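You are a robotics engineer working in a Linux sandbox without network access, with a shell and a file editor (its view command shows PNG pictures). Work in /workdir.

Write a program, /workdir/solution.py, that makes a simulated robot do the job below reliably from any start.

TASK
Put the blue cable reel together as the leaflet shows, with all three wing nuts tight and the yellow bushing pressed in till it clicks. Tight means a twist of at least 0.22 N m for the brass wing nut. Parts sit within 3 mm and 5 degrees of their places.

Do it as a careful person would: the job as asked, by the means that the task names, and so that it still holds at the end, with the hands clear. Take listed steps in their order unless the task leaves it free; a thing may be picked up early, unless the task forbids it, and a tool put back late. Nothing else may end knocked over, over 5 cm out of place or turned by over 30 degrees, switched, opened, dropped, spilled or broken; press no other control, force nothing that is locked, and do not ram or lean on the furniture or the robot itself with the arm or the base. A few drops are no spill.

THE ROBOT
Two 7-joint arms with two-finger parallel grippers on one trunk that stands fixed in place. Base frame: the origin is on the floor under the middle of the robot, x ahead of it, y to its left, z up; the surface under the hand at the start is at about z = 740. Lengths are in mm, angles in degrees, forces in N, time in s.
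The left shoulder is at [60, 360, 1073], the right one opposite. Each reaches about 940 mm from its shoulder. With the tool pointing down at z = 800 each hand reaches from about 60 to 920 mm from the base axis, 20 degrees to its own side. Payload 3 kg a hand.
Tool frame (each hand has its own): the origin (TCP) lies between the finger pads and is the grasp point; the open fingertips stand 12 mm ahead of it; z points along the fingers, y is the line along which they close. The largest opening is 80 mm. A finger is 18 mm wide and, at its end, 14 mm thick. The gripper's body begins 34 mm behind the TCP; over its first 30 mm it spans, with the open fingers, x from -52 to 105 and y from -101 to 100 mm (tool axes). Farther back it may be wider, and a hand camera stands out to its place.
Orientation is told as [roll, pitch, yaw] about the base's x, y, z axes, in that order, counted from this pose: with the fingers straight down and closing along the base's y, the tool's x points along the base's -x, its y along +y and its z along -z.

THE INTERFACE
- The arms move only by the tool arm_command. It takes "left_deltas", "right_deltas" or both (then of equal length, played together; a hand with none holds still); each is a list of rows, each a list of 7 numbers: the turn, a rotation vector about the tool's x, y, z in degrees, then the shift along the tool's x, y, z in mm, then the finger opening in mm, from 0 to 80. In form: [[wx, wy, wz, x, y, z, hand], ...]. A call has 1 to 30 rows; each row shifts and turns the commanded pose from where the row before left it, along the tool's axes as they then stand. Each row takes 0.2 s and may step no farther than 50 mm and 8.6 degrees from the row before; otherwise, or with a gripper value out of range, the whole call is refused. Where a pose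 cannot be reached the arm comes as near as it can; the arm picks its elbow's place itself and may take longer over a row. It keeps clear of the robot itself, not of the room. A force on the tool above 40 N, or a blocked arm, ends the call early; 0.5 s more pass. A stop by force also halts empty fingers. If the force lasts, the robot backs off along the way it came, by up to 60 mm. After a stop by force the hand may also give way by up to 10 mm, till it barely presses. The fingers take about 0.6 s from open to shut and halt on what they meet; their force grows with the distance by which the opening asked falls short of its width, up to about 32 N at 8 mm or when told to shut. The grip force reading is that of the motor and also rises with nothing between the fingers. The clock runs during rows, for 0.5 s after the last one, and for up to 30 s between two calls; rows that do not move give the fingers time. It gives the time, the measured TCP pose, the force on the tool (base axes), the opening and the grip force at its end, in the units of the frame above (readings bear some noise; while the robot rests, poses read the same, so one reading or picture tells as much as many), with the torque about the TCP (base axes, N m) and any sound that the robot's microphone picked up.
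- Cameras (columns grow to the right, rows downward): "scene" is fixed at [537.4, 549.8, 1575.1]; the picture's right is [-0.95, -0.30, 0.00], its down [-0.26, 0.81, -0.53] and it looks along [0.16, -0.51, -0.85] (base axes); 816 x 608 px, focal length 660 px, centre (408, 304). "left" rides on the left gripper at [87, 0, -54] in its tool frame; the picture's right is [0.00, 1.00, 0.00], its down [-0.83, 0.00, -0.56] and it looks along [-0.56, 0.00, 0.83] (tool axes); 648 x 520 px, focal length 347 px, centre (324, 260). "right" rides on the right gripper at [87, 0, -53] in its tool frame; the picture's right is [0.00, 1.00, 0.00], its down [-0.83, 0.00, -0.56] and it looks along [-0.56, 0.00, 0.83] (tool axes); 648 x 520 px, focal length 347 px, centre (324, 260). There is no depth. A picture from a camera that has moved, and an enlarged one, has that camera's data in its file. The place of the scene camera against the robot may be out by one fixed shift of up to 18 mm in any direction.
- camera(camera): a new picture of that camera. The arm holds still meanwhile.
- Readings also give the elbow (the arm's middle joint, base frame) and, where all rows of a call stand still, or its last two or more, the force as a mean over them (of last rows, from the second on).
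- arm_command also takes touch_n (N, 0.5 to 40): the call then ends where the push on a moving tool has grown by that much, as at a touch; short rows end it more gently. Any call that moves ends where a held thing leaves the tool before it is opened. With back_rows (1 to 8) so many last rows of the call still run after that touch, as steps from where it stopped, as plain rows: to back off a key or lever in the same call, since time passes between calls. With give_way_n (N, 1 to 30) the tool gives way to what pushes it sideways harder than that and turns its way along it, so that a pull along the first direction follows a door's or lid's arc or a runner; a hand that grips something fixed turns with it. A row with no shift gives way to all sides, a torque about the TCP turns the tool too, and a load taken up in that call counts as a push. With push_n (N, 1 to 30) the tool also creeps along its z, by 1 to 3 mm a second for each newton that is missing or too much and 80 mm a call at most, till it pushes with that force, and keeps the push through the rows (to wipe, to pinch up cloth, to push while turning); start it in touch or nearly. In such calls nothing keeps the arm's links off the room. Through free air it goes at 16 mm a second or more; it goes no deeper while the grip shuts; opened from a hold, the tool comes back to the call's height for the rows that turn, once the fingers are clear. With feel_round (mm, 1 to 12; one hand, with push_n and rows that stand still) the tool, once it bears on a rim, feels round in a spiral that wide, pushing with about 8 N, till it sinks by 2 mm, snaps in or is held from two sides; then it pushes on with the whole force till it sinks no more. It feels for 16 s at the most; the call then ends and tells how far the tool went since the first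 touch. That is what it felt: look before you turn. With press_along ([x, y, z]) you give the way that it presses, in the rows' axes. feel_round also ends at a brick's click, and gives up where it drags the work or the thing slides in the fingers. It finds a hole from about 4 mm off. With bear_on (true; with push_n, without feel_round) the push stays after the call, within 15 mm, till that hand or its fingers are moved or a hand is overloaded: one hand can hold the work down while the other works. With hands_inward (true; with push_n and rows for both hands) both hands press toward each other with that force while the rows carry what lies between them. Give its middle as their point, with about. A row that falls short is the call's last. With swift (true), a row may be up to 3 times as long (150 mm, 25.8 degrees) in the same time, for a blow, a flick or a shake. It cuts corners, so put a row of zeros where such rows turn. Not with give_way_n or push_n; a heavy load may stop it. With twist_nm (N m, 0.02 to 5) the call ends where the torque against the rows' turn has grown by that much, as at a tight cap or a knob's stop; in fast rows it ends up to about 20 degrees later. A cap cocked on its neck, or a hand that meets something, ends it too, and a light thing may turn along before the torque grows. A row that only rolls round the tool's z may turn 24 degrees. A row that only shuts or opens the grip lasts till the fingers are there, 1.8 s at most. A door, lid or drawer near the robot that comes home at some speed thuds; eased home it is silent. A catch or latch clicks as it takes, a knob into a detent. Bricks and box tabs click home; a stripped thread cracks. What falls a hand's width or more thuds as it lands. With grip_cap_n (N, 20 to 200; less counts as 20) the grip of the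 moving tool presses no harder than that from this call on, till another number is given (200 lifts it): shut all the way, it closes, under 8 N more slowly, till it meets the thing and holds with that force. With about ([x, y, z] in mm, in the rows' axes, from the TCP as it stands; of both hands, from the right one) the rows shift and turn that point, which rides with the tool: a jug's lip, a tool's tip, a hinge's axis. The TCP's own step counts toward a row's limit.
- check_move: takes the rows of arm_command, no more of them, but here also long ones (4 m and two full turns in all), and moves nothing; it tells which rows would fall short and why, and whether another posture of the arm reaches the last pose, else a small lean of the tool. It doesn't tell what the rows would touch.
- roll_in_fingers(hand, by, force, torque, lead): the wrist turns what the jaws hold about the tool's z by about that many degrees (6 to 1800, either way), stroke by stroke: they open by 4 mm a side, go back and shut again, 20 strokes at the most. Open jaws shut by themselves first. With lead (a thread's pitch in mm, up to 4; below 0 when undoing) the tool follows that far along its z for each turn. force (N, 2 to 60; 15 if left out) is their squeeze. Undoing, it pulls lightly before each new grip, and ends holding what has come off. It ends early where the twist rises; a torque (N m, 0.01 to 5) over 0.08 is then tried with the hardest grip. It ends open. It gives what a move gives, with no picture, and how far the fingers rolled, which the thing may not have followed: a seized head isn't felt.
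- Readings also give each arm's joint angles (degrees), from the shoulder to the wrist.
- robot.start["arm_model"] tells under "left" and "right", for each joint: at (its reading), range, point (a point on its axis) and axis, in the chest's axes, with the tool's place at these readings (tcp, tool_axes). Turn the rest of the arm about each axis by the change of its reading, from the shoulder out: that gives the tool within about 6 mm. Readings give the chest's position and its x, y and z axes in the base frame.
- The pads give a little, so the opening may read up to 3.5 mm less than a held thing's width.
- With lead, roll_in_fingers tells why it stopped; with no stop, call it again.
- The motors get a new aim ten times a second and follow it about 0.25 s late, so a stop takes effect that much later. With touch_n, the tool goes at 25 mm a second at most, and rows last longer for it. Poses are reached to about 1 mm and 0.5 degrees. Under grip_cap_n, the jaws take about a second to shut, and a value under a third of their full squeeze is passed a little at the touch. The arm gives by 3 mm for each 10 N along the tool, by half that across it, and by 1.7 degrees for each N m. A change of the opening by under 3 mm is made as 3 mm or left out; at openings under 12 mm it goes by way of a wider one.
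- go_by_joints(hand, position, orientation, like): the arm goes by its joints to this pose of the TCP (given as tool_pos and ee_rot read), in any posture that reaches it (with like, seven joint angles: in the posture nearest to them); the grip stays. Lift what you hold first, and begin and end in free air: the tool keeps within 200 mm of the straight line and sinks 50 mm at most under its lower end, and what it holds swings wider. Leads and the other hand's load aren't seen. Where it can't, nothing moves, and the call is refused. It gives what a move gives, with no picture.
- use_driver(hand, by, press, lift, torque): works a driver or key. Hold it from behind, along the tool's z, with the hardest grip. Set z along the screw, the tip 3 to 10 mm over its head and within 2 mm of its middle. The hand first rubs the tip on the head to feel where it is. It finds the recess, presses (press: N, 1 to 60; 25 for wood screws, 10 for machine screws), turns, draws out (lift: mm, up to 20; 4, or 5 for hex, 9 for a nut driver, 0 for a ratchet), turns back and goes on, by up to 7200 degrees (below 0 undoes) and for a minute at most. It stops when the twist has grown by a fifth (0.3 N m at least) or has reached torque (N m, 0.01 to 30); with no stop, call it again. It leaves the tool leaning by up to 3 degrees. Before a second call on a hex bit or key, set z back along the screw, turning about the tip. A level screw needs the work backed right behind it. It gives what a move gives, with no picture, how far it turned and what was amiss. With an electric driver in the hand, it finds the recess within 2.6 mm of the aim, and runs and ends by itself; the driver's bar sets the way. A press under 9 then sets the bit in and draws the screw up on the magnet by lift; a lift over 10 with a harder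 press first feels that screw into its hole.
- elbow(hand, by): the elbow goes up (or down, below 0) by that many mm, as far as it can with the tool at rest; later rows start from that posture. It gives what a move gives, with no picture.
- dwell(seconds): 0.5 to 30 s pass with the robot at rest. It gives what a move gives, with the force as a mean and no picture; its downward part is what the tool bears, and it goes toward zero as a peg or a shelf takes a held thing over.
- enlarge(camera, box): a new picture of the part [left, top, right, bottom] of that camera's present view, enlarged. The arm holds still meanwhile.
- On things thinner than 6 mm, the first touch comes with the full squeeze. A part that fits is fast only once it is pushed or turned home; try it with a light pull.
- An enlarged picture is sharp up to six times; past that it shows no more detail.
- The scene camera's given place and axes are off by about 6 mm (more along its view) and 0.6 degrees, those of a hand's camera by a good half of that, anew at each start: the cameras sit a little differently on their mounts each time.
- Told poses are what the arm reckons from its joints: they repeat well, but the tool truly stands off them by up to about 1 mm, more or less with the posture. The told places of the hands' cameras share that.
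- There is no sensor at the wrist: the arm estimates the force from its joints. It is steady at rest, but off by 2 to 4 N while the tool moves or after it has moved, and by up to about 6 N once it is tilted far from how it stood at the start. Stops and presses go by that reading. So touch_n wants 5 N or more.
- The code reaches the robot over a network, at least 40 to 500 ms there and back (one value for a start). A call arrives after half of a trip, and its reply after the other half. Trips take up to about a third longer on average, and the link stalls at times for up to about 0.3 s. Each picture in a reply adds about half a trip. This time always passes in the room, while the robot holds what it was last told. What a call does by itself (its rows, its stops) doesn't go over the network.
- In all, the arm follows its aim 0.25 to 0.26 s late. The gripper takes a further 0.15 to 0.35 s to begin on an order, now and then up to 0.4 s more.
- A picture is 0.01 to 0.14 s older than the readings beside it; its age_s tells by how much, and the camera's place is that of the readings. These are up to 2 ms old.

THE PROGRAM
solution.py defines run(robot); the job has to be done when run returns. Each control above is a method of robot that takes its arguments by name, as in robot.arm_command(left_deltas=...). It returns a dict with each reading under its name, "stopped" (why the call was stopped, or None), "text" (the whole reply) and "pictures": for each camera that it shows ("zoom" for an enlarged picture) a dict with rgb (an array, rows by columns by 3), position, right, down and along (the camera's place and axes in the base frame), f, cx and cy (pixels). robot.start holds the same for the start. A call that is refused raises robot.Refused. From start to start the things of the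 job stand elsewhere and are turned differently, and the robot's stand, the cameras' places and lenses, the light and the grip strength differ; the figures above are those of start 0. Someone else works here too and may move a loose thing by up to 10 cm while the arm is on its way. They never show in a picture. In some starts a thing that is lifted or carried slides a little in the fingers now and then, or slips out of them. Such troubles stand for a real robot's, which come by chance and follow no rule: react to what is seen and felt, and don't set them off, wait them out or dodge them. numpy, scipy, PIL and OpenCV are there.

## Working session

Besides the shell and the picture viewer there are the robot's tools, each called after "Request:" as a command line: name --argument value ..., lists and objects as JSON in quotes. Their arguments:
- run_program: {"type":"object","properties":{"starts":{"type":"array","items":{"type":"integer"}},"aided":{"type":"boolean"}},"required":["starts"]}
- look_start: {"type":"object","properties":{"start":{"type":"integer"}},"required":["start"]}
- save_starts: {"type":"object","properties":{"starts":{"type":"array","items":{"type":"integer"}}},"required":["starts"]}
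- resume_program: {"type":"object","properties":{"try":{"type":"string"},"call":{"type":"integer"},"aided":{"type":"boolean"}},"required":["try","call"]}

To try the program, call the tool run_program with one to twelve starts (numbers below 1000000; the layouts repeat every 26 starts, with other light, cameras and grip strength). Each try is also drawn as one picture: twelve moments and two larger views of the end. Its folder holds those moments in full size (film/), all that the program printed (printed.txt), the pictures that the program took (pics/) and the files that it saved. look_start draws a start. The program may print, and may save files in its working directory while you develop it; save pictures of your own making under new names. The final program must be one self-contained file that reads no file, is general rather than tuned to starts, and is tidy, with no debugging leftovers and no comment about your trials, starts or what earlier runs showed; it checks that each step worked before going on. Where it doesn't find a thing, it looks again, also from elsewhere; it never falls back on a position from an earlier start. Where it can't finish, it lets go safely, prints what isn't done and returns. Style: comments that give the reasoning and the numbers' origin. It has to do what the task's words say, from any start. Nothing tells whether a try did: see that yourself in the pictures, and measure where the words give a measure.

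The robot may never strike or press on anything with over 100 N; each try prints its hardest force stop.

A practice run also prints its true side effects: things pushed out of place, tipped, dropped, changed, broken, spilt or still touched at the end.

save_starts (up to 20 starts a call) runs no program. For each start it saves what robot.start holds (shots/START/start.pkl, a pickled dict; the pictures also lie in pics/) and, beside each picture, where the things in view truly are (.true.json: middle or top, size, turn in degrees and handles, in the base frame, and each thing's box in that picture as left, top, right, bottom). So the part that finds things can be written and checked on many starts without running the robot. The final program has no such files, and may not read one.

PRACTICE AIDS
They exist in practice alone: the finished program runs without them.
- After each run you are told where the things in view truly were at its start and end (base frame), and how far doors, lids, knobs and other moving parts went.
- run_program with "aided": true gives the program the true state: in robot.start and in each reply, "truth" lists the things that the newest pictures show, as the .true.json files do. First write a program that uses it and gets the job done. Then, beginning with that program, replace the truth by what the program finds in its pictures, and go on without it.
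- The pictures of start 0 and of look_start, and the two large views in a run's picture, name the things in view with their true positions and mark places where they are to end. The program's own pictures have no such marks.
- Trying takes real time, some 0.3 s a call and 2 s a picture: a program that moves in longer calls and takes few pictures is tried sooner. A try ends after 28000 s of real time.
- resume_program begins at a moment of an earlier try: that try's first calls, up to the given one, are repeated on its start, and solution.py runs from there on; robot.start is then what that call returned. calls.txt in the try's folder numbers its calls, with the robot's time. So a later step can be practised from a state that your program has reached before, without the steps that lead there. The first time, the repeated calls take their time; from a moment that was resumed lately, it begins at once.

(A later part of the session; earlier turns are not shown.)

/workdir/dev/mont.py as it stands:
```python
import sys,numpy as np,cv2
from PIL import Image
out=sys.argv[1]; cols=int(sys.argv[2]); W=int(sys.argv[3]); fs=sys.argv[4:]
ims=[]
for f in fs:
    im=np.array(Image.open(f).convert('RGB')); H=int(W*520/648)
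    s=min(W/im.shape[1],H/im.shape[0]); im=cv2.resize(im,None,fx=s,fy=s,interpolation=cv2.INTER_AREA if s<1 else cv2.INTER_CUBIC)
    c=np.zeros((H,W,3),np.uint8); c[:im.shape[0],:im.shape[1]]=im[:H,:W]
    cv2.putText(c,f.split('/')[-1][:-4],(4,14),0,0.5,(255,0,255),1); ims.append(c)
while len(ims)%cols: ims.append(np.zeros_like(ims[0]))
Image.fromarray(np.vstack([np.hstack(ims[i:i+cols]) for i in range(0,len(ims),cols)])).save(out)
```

Request:
resume_program --try "runs/007_start0" --call 129 --aided true

```text
start 0: the program ran to its end; ended at 276 s after 56 calls; force stops 0; side effects: rl nut2 is still touched; picture: runs/010_start0/film.png
truly, at the start (base frame, mm): lower reel flange middle [765.0, 8.0, 801.0], turned -101.0 degrees; barrel stave middle [698.0, 344.0, 795.0], turned -73.0 degrees; barrel stave middle [759.0, 362.0, 795.0], turned -73.0 degrees; barrel stave middle [819.0, 381.0, 795.0], turned -73.0 degrees; barrel stave middle [729.0, 244.0, 795.0], turned -73.0 degrees; barrel stave middle [789.0, 263.0, 795.0], turned -73.0 degrees; barrel stave middle [849.0, 281.0, 795.0], turned -73.0 degrees; axle tube middle [620.0, 215.0, 785.0], turned -95.0 degrees; upper reel flange middle [829.0, -282.0, 755.0], turned -84.0 degrees; axle bushing middle [652.0, -250.0, 751.0], turned -75.0 degrees; brass wing nut middle [578.0, 243.0, 749.0], turned -91.0 degrees; brass wing nut middle [566.0, 371.0, 749.0], turned -105.0 degrees; brass wing nut middle [648.0, -346.0, 749.0], turned -108.0 degrees; stave comb middle [775.0, 313.0, 752.0], turned -73.0 degrees
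truly, at the end (base frame, mm): lower reel flange middle [668.0, -1.0, 801.0], turned -100.0 degrees; barrel stave middle [711.0, 51.0, 795.0], turned -39.0 degrees; barrel stave middle [646.0, 62.0, 795.0], turned 20.0 degrees; axle tube middle [668.0, -2.0, 802.0], turned -75.0 degrees; upper reel flange middle [669.0, -1.0, 851.0], turned -99.0 degrees; brass wing nut middle [578.0, 243.0, 749.0], turned -91.0 degrees; brass wing nut middle [566.0, 371.0, 749.0], turned -105.0 degrees; brass wing nut middle [659.0, -54.0, 865.0], turned -61.0 degrees; stave comb middle [775.0, 313.0, 752.0], turned -73.0 degrees
54.2 871.8] [0.2, 0.2, -60.3] err [ 0.   0.3 -0.7] f [-0.4 -0.4  3.6] m [0.11, -0.13, 0.16] w 13.6 32.3 q7 82.5 t 250.7 
[{'name': 'brass wing nut', 'centre': [659.0, -54.0, 866.0], 'size': [34.0, 15.0, 19.0], 'yaw': 119.0, 'tilt': 0, 'foot_top_z': [856.0, 875.0]}] [{'name': 'lower reel flange', 'centre': [668.0, -1.0, 801.0], 'size': [240.0, 240.0, 122.0], 'yaw': -100.0, 'tilt': 0, 'foot_top_z': [740.0, 862.0]}]
r go at [659.  -54.1 870.7] [0.1, 0.2, -60.1] err [-0.1  0.1 -1.1] f [ 1.3  0.8 -0.3] m [-0.06, 0.02, 0.13] w 25.9 0.2 q7 82.3 t 252.9 
r go at [659.8 -54.2 892.7] [0.1, 0.2, -60.1] err [ 0.7  0.  -1.1] f [ 0.3  1.2 -0.6] m [-0.19, -0.11, 0.03] w 25.9 0.1 q7 82.5 t 253.8 
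[{'name': 'brass wing nut', 'centre': [659.0, -54.0, 866.0], 'size': [34.0, 15.0, 19.0], 'yaw': 119.0, 'tilt': 0, 'foot_top_z': [856.0, 875.0]}]
r go at [659.4 -54.1 871.6] [0.0, -0.4, 119.8] err [-0.2  0.1 -0.2] f [1.7 0.  0.8] m [0.03, 0.11, 0.09] w 25.9 0.0 q7 -82.5 t 258.8 
r go at [659.4 -54.1 871.7] [0.0, -0.4, 119.8] err [-0.1  0.1 -0. ] f [1.5 0.1 1.2] m [0.02, 0.1, 0.12] w 13.6 31.9 q7 -82.5 t 260.2 
r turn at [659.5 -54.1 871.6] [0.1, -0.3, 59.8] err [-0.   0.1 -0.1] f [-0.4  0.1  3.5] m [-0.01, 0.02, 0.13] w 13.6 31.9 q7 -27.6 t 262.2 
r turn at [659.6 -54.2 871.3] [0.2, -0.1, -0.4] err [ 0.1 -0.  -0.4] f [-0.7 -0.3  5.1] m [-0.11, -0.03, 0.14] w 13.6 32.4 q7 27.4 t 264.1 
r turn at [659.5 -54.4 871.1] [0.1, 0.1, -60.3] err [-0.  -0.2 -0.6] f [0.8 0.6 3.8] m [-0.08, 0.14, 0.14] w 13.6 31.7 q7 82.1 t 266.1 
[{'name': 'brass wing nut', 'centre': [659.0, -54.0, 865.0], 'size': [34.0, 15.0, 19.0], 'yaw': -61.0, 'tilt': 0, 'foot_top_z': [856.0, 874.0]}] [{'name': 'lower reel flange', 'centre': [669.0, -1.0, 801.0], 'size': [240.0, 240.0, 122.0], 'yaw': -100.0, 'tilt': 0, 'foot_top_z': [740.0, 862.0]}]
r go at [659.1 -54.5 869.4] [0.0, 0.1, -60.0] err [-0.4 -0.1 -1.7] f [1.2 0.3 0.4] m [0.07, 0.16, 0.14] w 25.9 0.1 q7 81.8 t 268.3 
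r go at [659.  -54.2 891.7] [-0.1, 0.1, -60.0] err [-0.5  0.2 -1.4] f [ 0.4  0.5 -0.7] m [-0.07, -0.07, 0.22] w 25.9 0.1 q7 82.1 t 269.2 
[{'name': 'brass wing nut', 'centre': [659.0, -54.0, 865.0], 'size': [34.0, 15.0, 19.0], 'yaw': -61.0, 'tilt': 0, 'foot_top_z': [856.0, 874.0]}]
r go at [659.4 -54.9 871.7] [0.0, -0.2, 120.0] err [-0.2 -0.7  0.6] f [0.4 0.7 0.2] m [-0.1, 0.03, 0.07] w 25.9 0.0 q7 -82.9 t 274.1 
r go at [659.6 -55.2 871.8] [0.0, -0.2, 120.0] err [ 0.1 -0.8  0.5] f [0.6 1.8 0.2] m [-0.18, 0.01, 0.06] w 13.6 32.3 q7 -83.0 t 275.5
```

```bash
cd /workdir; R=$(ls -d runs/* | tail -1); echo $R; cut -c1-170 $R/printed.txt | sed 's/err \[[^]]*\]//' | tail -n +8;  P=$R/pics; python3 dev/mont.py pics/m.png 4 486 $(ls $P/*zoom.png | tail -12)
```

```text
runs/010_start0
r go at [ 585.1 -278.   800.4] [0.0, 0.2, 63.8]  f [0.8 1.1 0.4] m [-0.08, 0.02, 0.02] w 29.7 0.0 q7 -47.7 t 229.2 
r go at [ 585.2 -278.6  775.2] [-0.1, 0.0, 64.3]  f [0.  1.4 0.2] m [-0.23, -0.05, 0.01] w 29.7 0.0 q7 -47.2 t 230.9 
r go at [ 585.3 -278.2  755.4] [-0.1, 0.0, 64.2]  f [-0.1  0.1  1.6] m [-0.04, -0.1, 0.07] w 29.7 0.1 q7 -46.6 t 233.2 
r go at [ 585.2 -278.2  755.5] [-0.1, 0.0, 64.2]  f [-0.3  0.   1.3] m [-0.05, -0.13, 0.09] w 13.6 31.8 q7 -46.6 t 234.6 
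r go at [ 584.8 -277.8  900.1] [-0.1, 0.1, 64.2]  f [0.2 0.5 0.3] m [-0.01, -0.03, 0.1] w 13.6 32.2 q7 -51.8 t 237.3 
r go at [660.5 -54.6 900.8] [-0.1, 0.2, 119.7]  f [-0.3  0.3  0.8] m [0.04, -0.06, 0.05] w 13.6 31.9 q7 -82.3 t 240.1 
r go at [658.9 -54.3 881.7] [-0.2, -0.1, 120.1]  f [-0.1  1.5  1.9] m [-0.11, -0.09, 0.15] w 13.6 31.7 q7 -82.3 t 241.5 
r go at [659.1 -54.5 872.5] [-0.1, -0.1, 120.1]  f [0.8 0.1 0.7] m [-0.02, -0.03, 0.16] w 13.6 32.2 q7 -82.1 t 244.1 ["stopped in row 6 (right hand): 
r turn at [659.1 -54.4 872.3] [0.1, -0.1, 59.7]  f [-0.4 -0.4  3.4] m [-0.04, -0.11, 0.07] w 13.6 32.1 q7 -27.0 t 246.8 
r turn at [659.  -54.3 872.1] [0.2, -0.2, -0.4]  f [-0.3  0.9  4.1] m [-0.07, -0.15, 0.2] w 13.6 32.3 q7 27.8 t 248.7 
r turn at [659.1 -54.2 871.8] [0.2, 0.2, -60.3]  f [-0.4 -0.4  3.6] m [0.11, -0.13, 0.16] w 13.6 32.3 q7 82.5 t 250.7 
[{'name': 'brass wing nut', 'centre': [659.0, -54.0, 866.0], 'size': [34.0, 15.0, 19.0], 'yaw': 119.0, 'tilt': 0, 'foot_top_z': [856.0, 875.0]}] [{'name': 'lower reel fla
r go at [659.  -54.1 870.7] [0.1, 0.2, -60.1]  f [ 1.3  0.8 -0.3] m [-0.06, 0.02, 0.13] w 25.9 0.2 q7 82.3 t 252.9 
r go at [659.8 -54.2 892.7] [0.1, 0.2, -60.1]  f [ 0.3  1.2 -0.6] m [-0.19, -0.11, 0.03] w 25.9 0.1 q7 82.5 t 253.8 
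[{'name': 'brass wing nut', 'centre': [659.0, -54.0, 866.0], 'size': [34.0, 15.0, 19.0], 'yaw': 119.0, 'tilt': 0, 'foot_top_z': [856.0, 875.0]}]
r go at [659.4 -54.1 871.6] [0.0, -0.4, 119.8]  f [1.7 0.  0.8] m [0.03, 0.11, 0.09] w 25.9 0.0 q7 -82.5 t 258.8 
r go at [659.4 -54.1 871.7] [0.0, -0.4, 119.8]  f [1.5 0.1 1.2] m [0.02, 0.1, 0.12] w 13.6 31.9 q7 -82.5 t 260.2 
r turn at [659.5 -54.1 871.6] [0.1, -0.3, 59.8]  f [-0.4  0.1  3.5] m [-0.01, 0.02, 0.13] w 13.6 31.9 q7 -27.6 t 262.2 
r turn at [659.6 -54.2 871.3] [0.2, -0.1, -0.4]  f [-0.7 -0.3  5.1] m [-0.11, -0.03, 0.14] w 13.6 32.4 q7 27.4 t 264.1 
r turn at [659.5 -54.4 871.1] [0.1, 0.1, -60.3]  f [0.8 0.6 3.8] m [-0.08, 0.14, 0.14] w 13.6 31.7 q7 82.1 t 266.1 
[{'name': 'brass wing nut', 'centre': [659.0, -54.0, 865.0], 'size': [34.0, 15.0, 19.0], 'yaw': -61.0, 'tilt': 0, 'foot_top_z': [856.0, 874.0]}] [{'name': 'lower reel fla
r go at [659.1 -54.5 869.4] [0.0, 0.1, -60.0]  f [1.2 0.3 0.4] m [0.07, 0.16, 0.14] w 25.9 0.1 q7 81.8 t 268.3 
r go at [659.  -54.2 891.7] [-0.1, 0.1, -60.0]  f [ 0.4  0.5 -0.7] m [-0.07, -0.07, 0.22] w 25.9 0.1 q7 82.1 t 269.2 
[{'name': 'brass wing nut', 'centre': [659.0, -54.0, 865.0], 'size': [34.0, 15.0, 19.0], 'yaw': -61.0, 'tilt': 0, 'foot_top_z': [856.0, 874.0]}]
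r go at [659.4 -54.9 871.7] [0.0, -0.2, 120.0]  f [0.4 0.7 0.2] m [-0.1, 0.03, 0.07] w 25.9 0.0 q7 -82.9 t 274.1 
r go at [659.6 -55.2 871.8] [0.0, -0.2, 120.0]  f [0.6 1.8 0.2] m [-0.18, 0.01, 0.06] w 13.6 32.3 q7 -83.0 t 275.5 
```

View /workdir/pics/m.png

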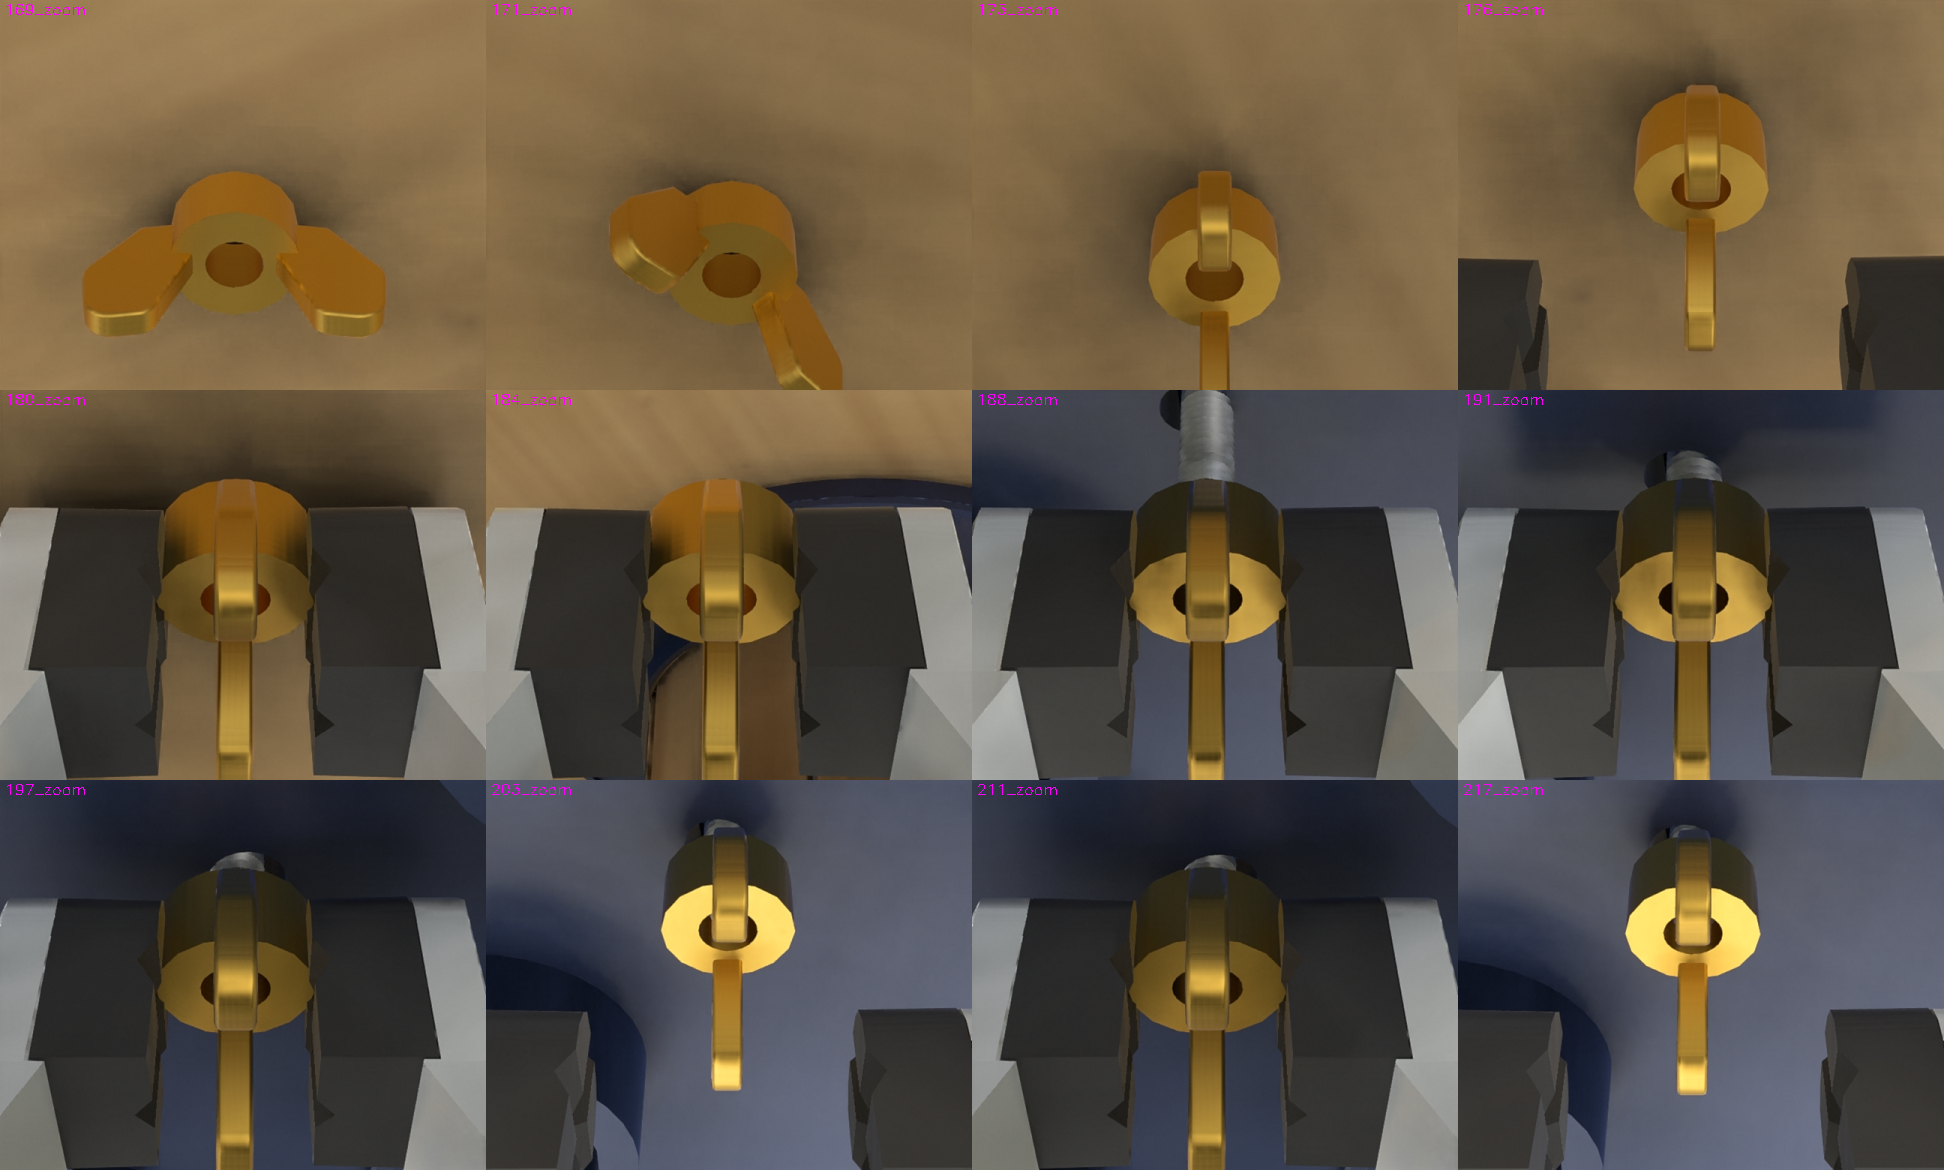

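```bash
cd /workdir; ls; ls dev runs shots; cat dev/base1.py; cat dev/geo.py; cat solution.py | tail -80
```

```text
dev
lay.py
pics
runs
shots
solution.py
start0
dev:
base0.py
base1.py
g1.py
g2.py
g3.py
geo.py
mont.py
p0.pkl
t1.py

runs:
002_start0
003_start0
004_start0
005_start0
006_start0
007_start0
008_start0
009_start0
010_start0

shots:
0
1
10
11
12
2
3
4
5
6
7
8
9
import numpy as np, time, json
from scipy.spatial.transform import Rotation as Rot
np.set_printoptions(precision=1,suppress=True,linewidth=200)
R0=np.diag([-1.,1.,-1.])
def rpy(r=0,p=0,y=0): return Rot.from_euler('xyz',[r,p,y],degrees=True).as_matrix()@R0
def U(a): return np.array([np.cos(np.radians(a)),np.sin(np.radians(a)),0])
KNOWN=('t:','left_','right_','chest','left joints','right joints')
class Arm:
    def __init__(s,robot,side):
        s.robot=robot; s.side=side; s.take(robot.start); s.grip=80 if s.w>75 else 0 if robot.start[side+'_grasp_force']>10 else s.w; s.sync()
    def sync(s): s.cp=s.p.copy(); s.cR=s.R.copy()
    def take(s,r):
        s.r=r; s.p=np.array(r[s.side+'_tool_pos']); s.R=rpy(*r[s.side+'_ee_rot'])
        s.f=np.array(r[s.side+'_force']); s.w=r[s.side+'_grip_width']; s.q=r[s.side+'_joint angles']
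    def show(s,tag):
        r=s.r; extra=[l for l in r['text'].split('\n') if not l.startswith(KNOWN)]
        print(s.side[0],tag,'at',s.p,r[s.side+'_ee_rot'],'err',s.p-s.cp,'f',s.f,'m',r[s.side+'_ft_torque'],'w',s.w,r[s.side+'_grasp_force'],'q7',s.q[6],'t',r['t'],extra or '')
    def go(s,p=None,R=None,grip=None,step=45,turn=8,hold=0,**kw):
        p=s.cp if p is None else np.array(p,float); R=getattr(s,'aimR',s.cR) if R is None else R
        if grip is not None: s.grip=grip
        w=Rot.from_matrix(s.cR.T@R).as_rotvec(); d=p-s.cp
        n=max(1,int(np.ceil(max(np.linalg.norm(d)/step,np.degrees(np.linalg.norm(w))/turn))))
        rows=[[*map(float,np.degrees(w)/n),*map(float,(s.cR@Rot.from_rotvec(w*i/n).as_matrix()).T@d/n),float(s.grip)] for i in range(n)]+[[0,0,0,0,0,0,float(s.grip)]]*hold
        s.cp=p.copy(); s.cR=R; s.aimR=R
        for i in range(0,len(rows),30):
            r=s.robot.arm_command(**{s.side+'_deltas':rows[i:i+30]},**kw); s.take(r)
            if r['stopped']: break
        s.show('go')
        far=np.linalg.norm(d); ang=np.degrees(np.linalg.norm(w))
        if r['stopped'] or 'push_n' in kw:
            s.cp=s.p.copy()
            if ang>1 or 'give_way_n' in kw: s.cR=s.R.copy()
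        elif far>3 or ang>3:
            s.cp=s.cp+(s.p-s.cp)*(0.8 if far>60 else 0.35)
            s.cR=s.cR@Rot.from_rotvec(0.3*Rot.from_matrix(s.cR.T@s.R).as_rotvec()).as_matrix()
        return r
    def yaw(s): return s.r[s.side+'_ee_rot'][2]
    def turn_to(s,p,y0,y1,**kw):
        n=int(abs(y1-y0)//150)+1; p0=s.cp.copy()
        for i in range(1,n+1): s.go(p0+(np.array(p)-p0)*i/n,rpy(0,0,y0+(y1-y0)*i/n),**kw)
    def pic(s,*boxes):
        r=s.robot.camera(camera=s.side)
        for b in boxes: s.robot.enlarge(camera=s.side,box=b)
        return r
    def look(s,target,dist,R,**kw):
        cam=np.array([87,0,-54.]); al=np.array([-.56,0,.83])
        s.go(np.array(target)-R@(cam+al*dist),R,hold=2,**kw)
        return s.pic()
def things(r,name): return [t for t in r['truth'] if t['name']==name]
import numpy as np, cv2, json, glob
from PIL import Image
from scipy.spatial.transform import Rotation as Rot
from scipy.ndimage import map_coordinates, gaussian_filter1d
np.set_printoptions(precision=2,suppress=True,linewidth=200)
class V:
    def __init__(s,f):
        s.name=f; d=json.load(open(f[:-4]+'.json')); s.rgb=np.array(Image.open(f).convert('RGB')); im=s.rgb.astype(np.float32)
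        s.o0=np.array(d['position']); s.C0=Rot.from_matrix(np.array([d['right'],d['down'],d['along']]).T).as_matrix()
        s.f=d['f']; s.c=np.array([d['cx'],d['cy']]); s.cal(np.zeros(6))
        s.ch={'lum':im.mean(2),'blue':im[...,2]-im[...,0],'b':im[...,2],'yel':im[...,0]*.5+im[...,1]*.5-im[...,2],'red':im[...,0]-im[...,2]}
    def cal(s,k):
        s.o=s.o0+s.C0@k[:3]; s.C=s.C0@Rot.from_rotvec(np.radians(k[3:6])).as_matrix(); s.fs=1+(k[6]/100 if len(k)>6 else 0)
    def uv(s,P):
        q=(np.asarray(P,float)-s.o)@s.C; return q[...,:2]/q[...,2:]*s.f*s.fs+s.c-0.5
    def ray(s,uv):
        uv=np.asarray(uv,float); d=np.concatenate([(uv+0.5-s.c)/s.f/s.fs,np.ones(uv.shape[:-1]+(1,))],-1); return d@s.C.T
    def at(s,uv,z):
        d=s.ray(uv); return s.o+d*((z-s.o[2])/d[...,2])[...,None]
def circ(c,r,z,a):
    a=np.radians(a); u=np.stack([np.cos(a),np.sin(a),0*a],1)
    return np.array([c[0],c[1],z])+r*u, np.stack([-u[:,1],u[:,0],0*a],1), u
def line(a,b,n,out):
    t=np.linspace(0,1,n)[:,None]; a=np.array(a,float); b=np.array(b,float)
    return a+(b-a)*t, np.tile((b-a)/np.linalg.norm(b-a),(n,1)), np.tile(np.array(out,float),(n,1))
def cyl(v,c,r,z0,z1,n):
    d=np.array([c[0]-v.o[0],c[1]-v.o[1],0]); L=np.linalg.norm(d); d/=L; s=np.array([-d[1],d[0],0]); k=min(r/L,.99)
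    res=[]
    for sg in(1,-1):
        u=sg*s*np.sqrt(1-k*k)-d*k; p=np.array([c[0],c[1],0])+r*u
        res.append(line(p+[0,0,z0],p+[0,0,z1],n,u))
    return tuple(np.vstack(x) for x in zip(*res))
def match(v,P,T,O,ch,pol,L,sig=0.8):
    uv=v.uv(P); t=v.uv(P+0.1*T)-uv; t/=np.linalg.norm(t,axis=1)[:,None]; n=np.stack([-t[:,1],t[:,0]],1)
    n*=np.sign(np.sum(n*(v.uv(P+0.1*O)-uv),1))[:,None]
    s=np.arange(-L-3,L+3.01,0.5); pr=0
    for k in(-2,-1,0,1,2):
        q=uv[:,None]+n[:,None]*s[None,:,None]+t[:,None]*k
        pr=pr+map_coordinates(v.ch[ch],[q[...,1],q[...,0]],order=1,cval=np.nan)/5
    g=gaussian_filter1d(pr,sig*2,axis=1,order=1)*2
    g=-pol*g if pol else abs(g)
    g=np.nan_to_num(g[:,5:-5],nan=-1e3); s=s[5:-5]
    i=np.argmax(g[:,1:-1],1)+1; r=np.arange(len(i)); a,b,c=g[r,i-1],g[r,i],g[r,i+1]
    ok=(b>=a)&(b>=c)&(b>0.8)&(a>-500)&(c>-500)
    d=s[i]+0.25*(a-c)/np.minimum(a-2*b+c,-1e-6)
    return uv+n*np.where(ok,d,0)[:,None],n,ok,b
def vk(p,v): return np.array([p.get('v%s_%d'%(getattr(v,'g',''),i),0) for i in range(7)])
def fit(model,par,free,views,Ls=(8,5,3,2,2),prior={},verbose=True):
    par=dict(par)
    def ev(p):
        k=np.array([p.get('k%d'%i,0) for i in range(7)]); out=[]
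        for v in views: v.cal(k+vk(p,v)); out.append(model(p,v))
        return out
    for L in Ls:
        E=ev(par); M=[[match(v,*e[1],e[2],e[3],L) for e in es] for v,es in zip(views,E)]
        def res(p):
            return np.concatenate([np.sum((v.uv(e[1][0])-m[0])*m[1],1) for v,es,ms in zip(views,ev(p),M) for e,m in zip(es,ms)])
        ok=np.concatenate([m[2] for ms in M for m in ms]); names=np.concatenate([[e[0]]*len(e[1][0]) for es in E for e in es])
        r0=res(par); J=np.stack([(res({**par,k:par.get(k,0)+.01})-r0)/.01 for k in free],1)
        dx=np.zeros(len(free)); Pm=np.array([1/prior.get(k,1e3)**2 for k in free]); x=np.array([par.get(k,0) if k in prior else 0 for k in free])
        for it in range(10):
            r=r0+J@dx; w=ok/(1+(r/max(L/5,.4))**2)**2
            H=J.T@(J*w[:,None])+np.diag(Pm); dx=-np.linalg.solve(H,J.T@(w*r0)+Pm*x)
        for k,d in zip(free,dx): par[k]=par.get(k,0)+d
    r=res(par)
    if verbose:
        sd=np.sqrt(np.diag(np.linalg.inv(H)))*.4
        print(' '.join(f'{k}={par[k]:.2f}({s:.2f})' for k,s in zip(free,sd) if k[0]!='v' or verbose>1))
        for n in dict.fromkeys(names):
            m=(names==n); print('  ',n,m.sum(),'ok %.2f inl %.2f med %.2f mad %.2f'%(ok[m].mean(),(ok&(abs(r)<.8))[m].mean(),np.median(r[m&ok]) if (m&ok).any() else 0,np.median(abs(r[m&ok])) if (m&ok).any() else 0))
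    return par
def draw(model,p,views,out,cols=2,S=1.5,gain=1):
    k=np.array([p.get('k%d'%i,0) for i in range(7)]); ims=[]
    for v in views:
        v.cal(k+vk(p,v)); im=cv2.resize(np.clip(v.rgb*float(gain),0,255).astype(np.uint8),None,fx=S,fy=S,interpolation=cv2.INTER_CUBIC)
        for j,e in enumerate(model(p,v)):
            col=[(255,0,0),(0,255,0),(255,255,0),(0,255,255),(255,0,255),(255,255,255)][j%6]
            for q in (v.uv(e[1][0])+.5)*S-.5:
                if abs(q).max()<5000: cv2.circle(im,(int(q[0]*16),int(q[1]*16)),12,col,-1,cv2.LINE_AA,4)
        ims.append(im)
    while len(ims)%cols: ims.append(0*ims[0])
    Image.fromarray(np.vstack([np.hstack(ims[i:i+cols]) for i in range(0,len(ims),cols)])).save(out)
import numpy as np, time, json
from scipy.spatial.transform import Rotation as Rot
np.set_printoptions(precision=1,suppress=True,linewidth=200)
R0=np.diag([-1.,1.,-1.])
def rpy(r=0,p=0,y=0): return Rot.from_euler('xyz',[r,p,y],degrees=True).as_matrix()@R0
def U(a): return np.array([np.cos(np.radians(a)),np.sin(np.radians(a)),0])
KNOWN=('t:','left_','right_','chest','left joints','right joints')
class Arm:
    def __init__(s,robot,side):
        s.robot=robot; s.side=side; s.take(robot.start); s.grip=80 if s.w>75 else 0 if robot.start[side+'_grasp_force']>10 else s.w; s.sync()
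    def sync(s): s.cp=s.p.copy(); s.cR=s.R.copy()
    def take(s,r):
        s.r=r; s.p=np.array(r[s.side+'_tool_pos']); s.R=rpy(*r[s.side+'_ee_rot'])
        s.f=np.array(r[s.side+'_force']); s.w=r[s.side+'_grip_width']; s.q=r[s.side+'_joint angles']
    def show(s,tag):
        r=s.r; extra=[l for l in r['text'].split('\n') if not l.startswith(KNOWN)]
        print(s.side[0],tag,'at',s.p,r[s.side+'_ee_rot'],'err',s.p-s.cp,'f',s.f,'m',r[s.side+'_ft_torque'],'w',s.w,r[s.side+'_grasp_force'],'q7',s.q[6],'t',r['t'],extra or '')
    def go(s,p=None,R=None,grip=None,step=45,turn=8,hold=0,**kw):
        p=s.cp if p is None else np.array(p,float); R=getattr(s,'aimR',s.cR) if R is None else R
        if grip is not None: s.grip=grip
        w=Rot.from_matrix(s.cR.T@R).as_rotvec(); d=p-s.cp
        n=max(1,int(np.ceil(max(np.linalg.norm(d)/step,np.degrees(np.linalg.norm(w))/turn))))
        rows=[[*map(float,np.degrees(w)/n),*map(float,(s.cR@Rot.from_rotvec(w*i/n).as_matrix()).T@d/n),float(s.grip)] for i in range(n)]+[[0,0,0,0,0,0,float(s.grip)]]*hold
        s.cp=p.copy(); s.cR=R; s.aimR=R
        for i in range(0,len(rows),30):
            r=s.robot.arm_command(**{s.side+'_deltas':rows[i:i+30]},**kw); s.take(r)
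            if r['stopped']: break
        s.show('go')
        far=np.linalg.norm(d); ang=np.degrees(np.linalg.norm(w))
        if r['stopped'] or 'push_n' in kw:
            s.cp=s.p.copy()
            if ang>1 or 'give_way_n' in kw: s.cR=s.R.copy()
        elif far>3 or ang>3:
            s.cp=s.cp+(s.p-s.cp)*(0.8 if far>60 else 0.35)
            s.cR=s.cR@Rot.from_rotvec(0.3*Rot.from_matrix(s.cR.T@s.R).as_rotvec()).as_matrix()
        return r
    def yaw(s): return s.r[s.side+'_ee_rot'][2]
    def turn_to(s,p,y0,y1,**kw):
        n=int(abs(y1-y0)//150)+1; p0=s.cp.copy()
        for i in range(1,n+1): s.go(p0+(np.array(p)-p0)*i/n,rpy(0,0,y0+(y1-y0)*i/n),**kw)
    def pic(s,*boxes):
        r=s.robot.camera(camera=s.side)
        for b in boxes: s.robot.enlarge(camera=s.side,box=b)
        return r
    def look(s,target,dist,R,**kw):
        cam=np.array([87,0,-54.]); al=np.array([-.56,0,.83])
        s.go(np.array(target)-R@(cam+al*dist),R,hold=2,**kw)
        return s.pic()
def things(r,name): return [t for t in r['truth'] if t['name']==name]
def run(robot):
    L=Arm(robot,'left'); A=Arm(robot,'right'); A.grip=60
    c=np.array([669.,-1,0]); a=-100
    n=np.array([648.,-346,0]); ny=72
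    A.go(n+[0,0,950],rpy(0,0,ny),grip=30)
    while True:
        A.go(n+[0,0,790],rpy(0,0,ny),hold=2); r=A.pic()
        near=[t for t in things(r,'brass wing nut') if np.hypot(*(t['centre']-n)[:2])<2]
        if near: break
        A.go(n+[0,0,950]); r=A.pic(); t=min(things(r,'brass wing nut'),key=lambda t:t['centre'][1]); print(t); n=np.array(t['centre']); n[2]=0; ny=t['yaw']+180
    for dy in (-90,-45,0):
        A.go(n+[0,0,800],rpy(0,0,ny+dy),hold=2); robot.enlarge(camera='right',box=[254,210,394,330])
    A.go(n+[0,0,775],hold=2); A.pic([254,280,394,420])
    A.go(n+[0,0,755.5],step=10,hold=2); A.go(grip=0); A.pic([254,330,394,470])
    A.go(n+[0,0,900],hold=2); A.pic([254,330,394,470])
    rod=c+54*U(a)
    A.go(rod+[0,0,900],rpy(0,0,120)); A.go(rod+[0,0,882],hold=2); A.pic([254,330,394,470])
    A.go(rod+[0,0,860],step=2,touch_n=5); A.pic([254,330,394,470])
    for k in range(2):
        for i in range(3):
            r=robot.arm_command(right_deltas=[[0,0,10,0,0,0,0]]*6,push_n=4,twist_nm=0.3); A.take(r); A.show('turn')
        A.sync(); A.aimR=A.cR
        A.pic([254,330,394,470]); r=robot.camera(camera='right'); print([t for t in things(r,'brass wing nut') if t['centre'][1]<100],things(r,'lower reel flange'))
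        z=A.p[2]
        A.go(grip=26); A.go(A.cp+[0,0,22]); r=robot.arm_command(right_deltas=[[0,0,-20,0,0,0,26]]*9); A.take(r); A.sync(); A.aimR=A.cR
        r=A.pic([254,290,394,430]); print([t for t in things(r,'brass wing nut') if t['centre'][1]<100])
        A.go(rod+[0,0,z],step=10,hold=1); A.go(grip=0)
```

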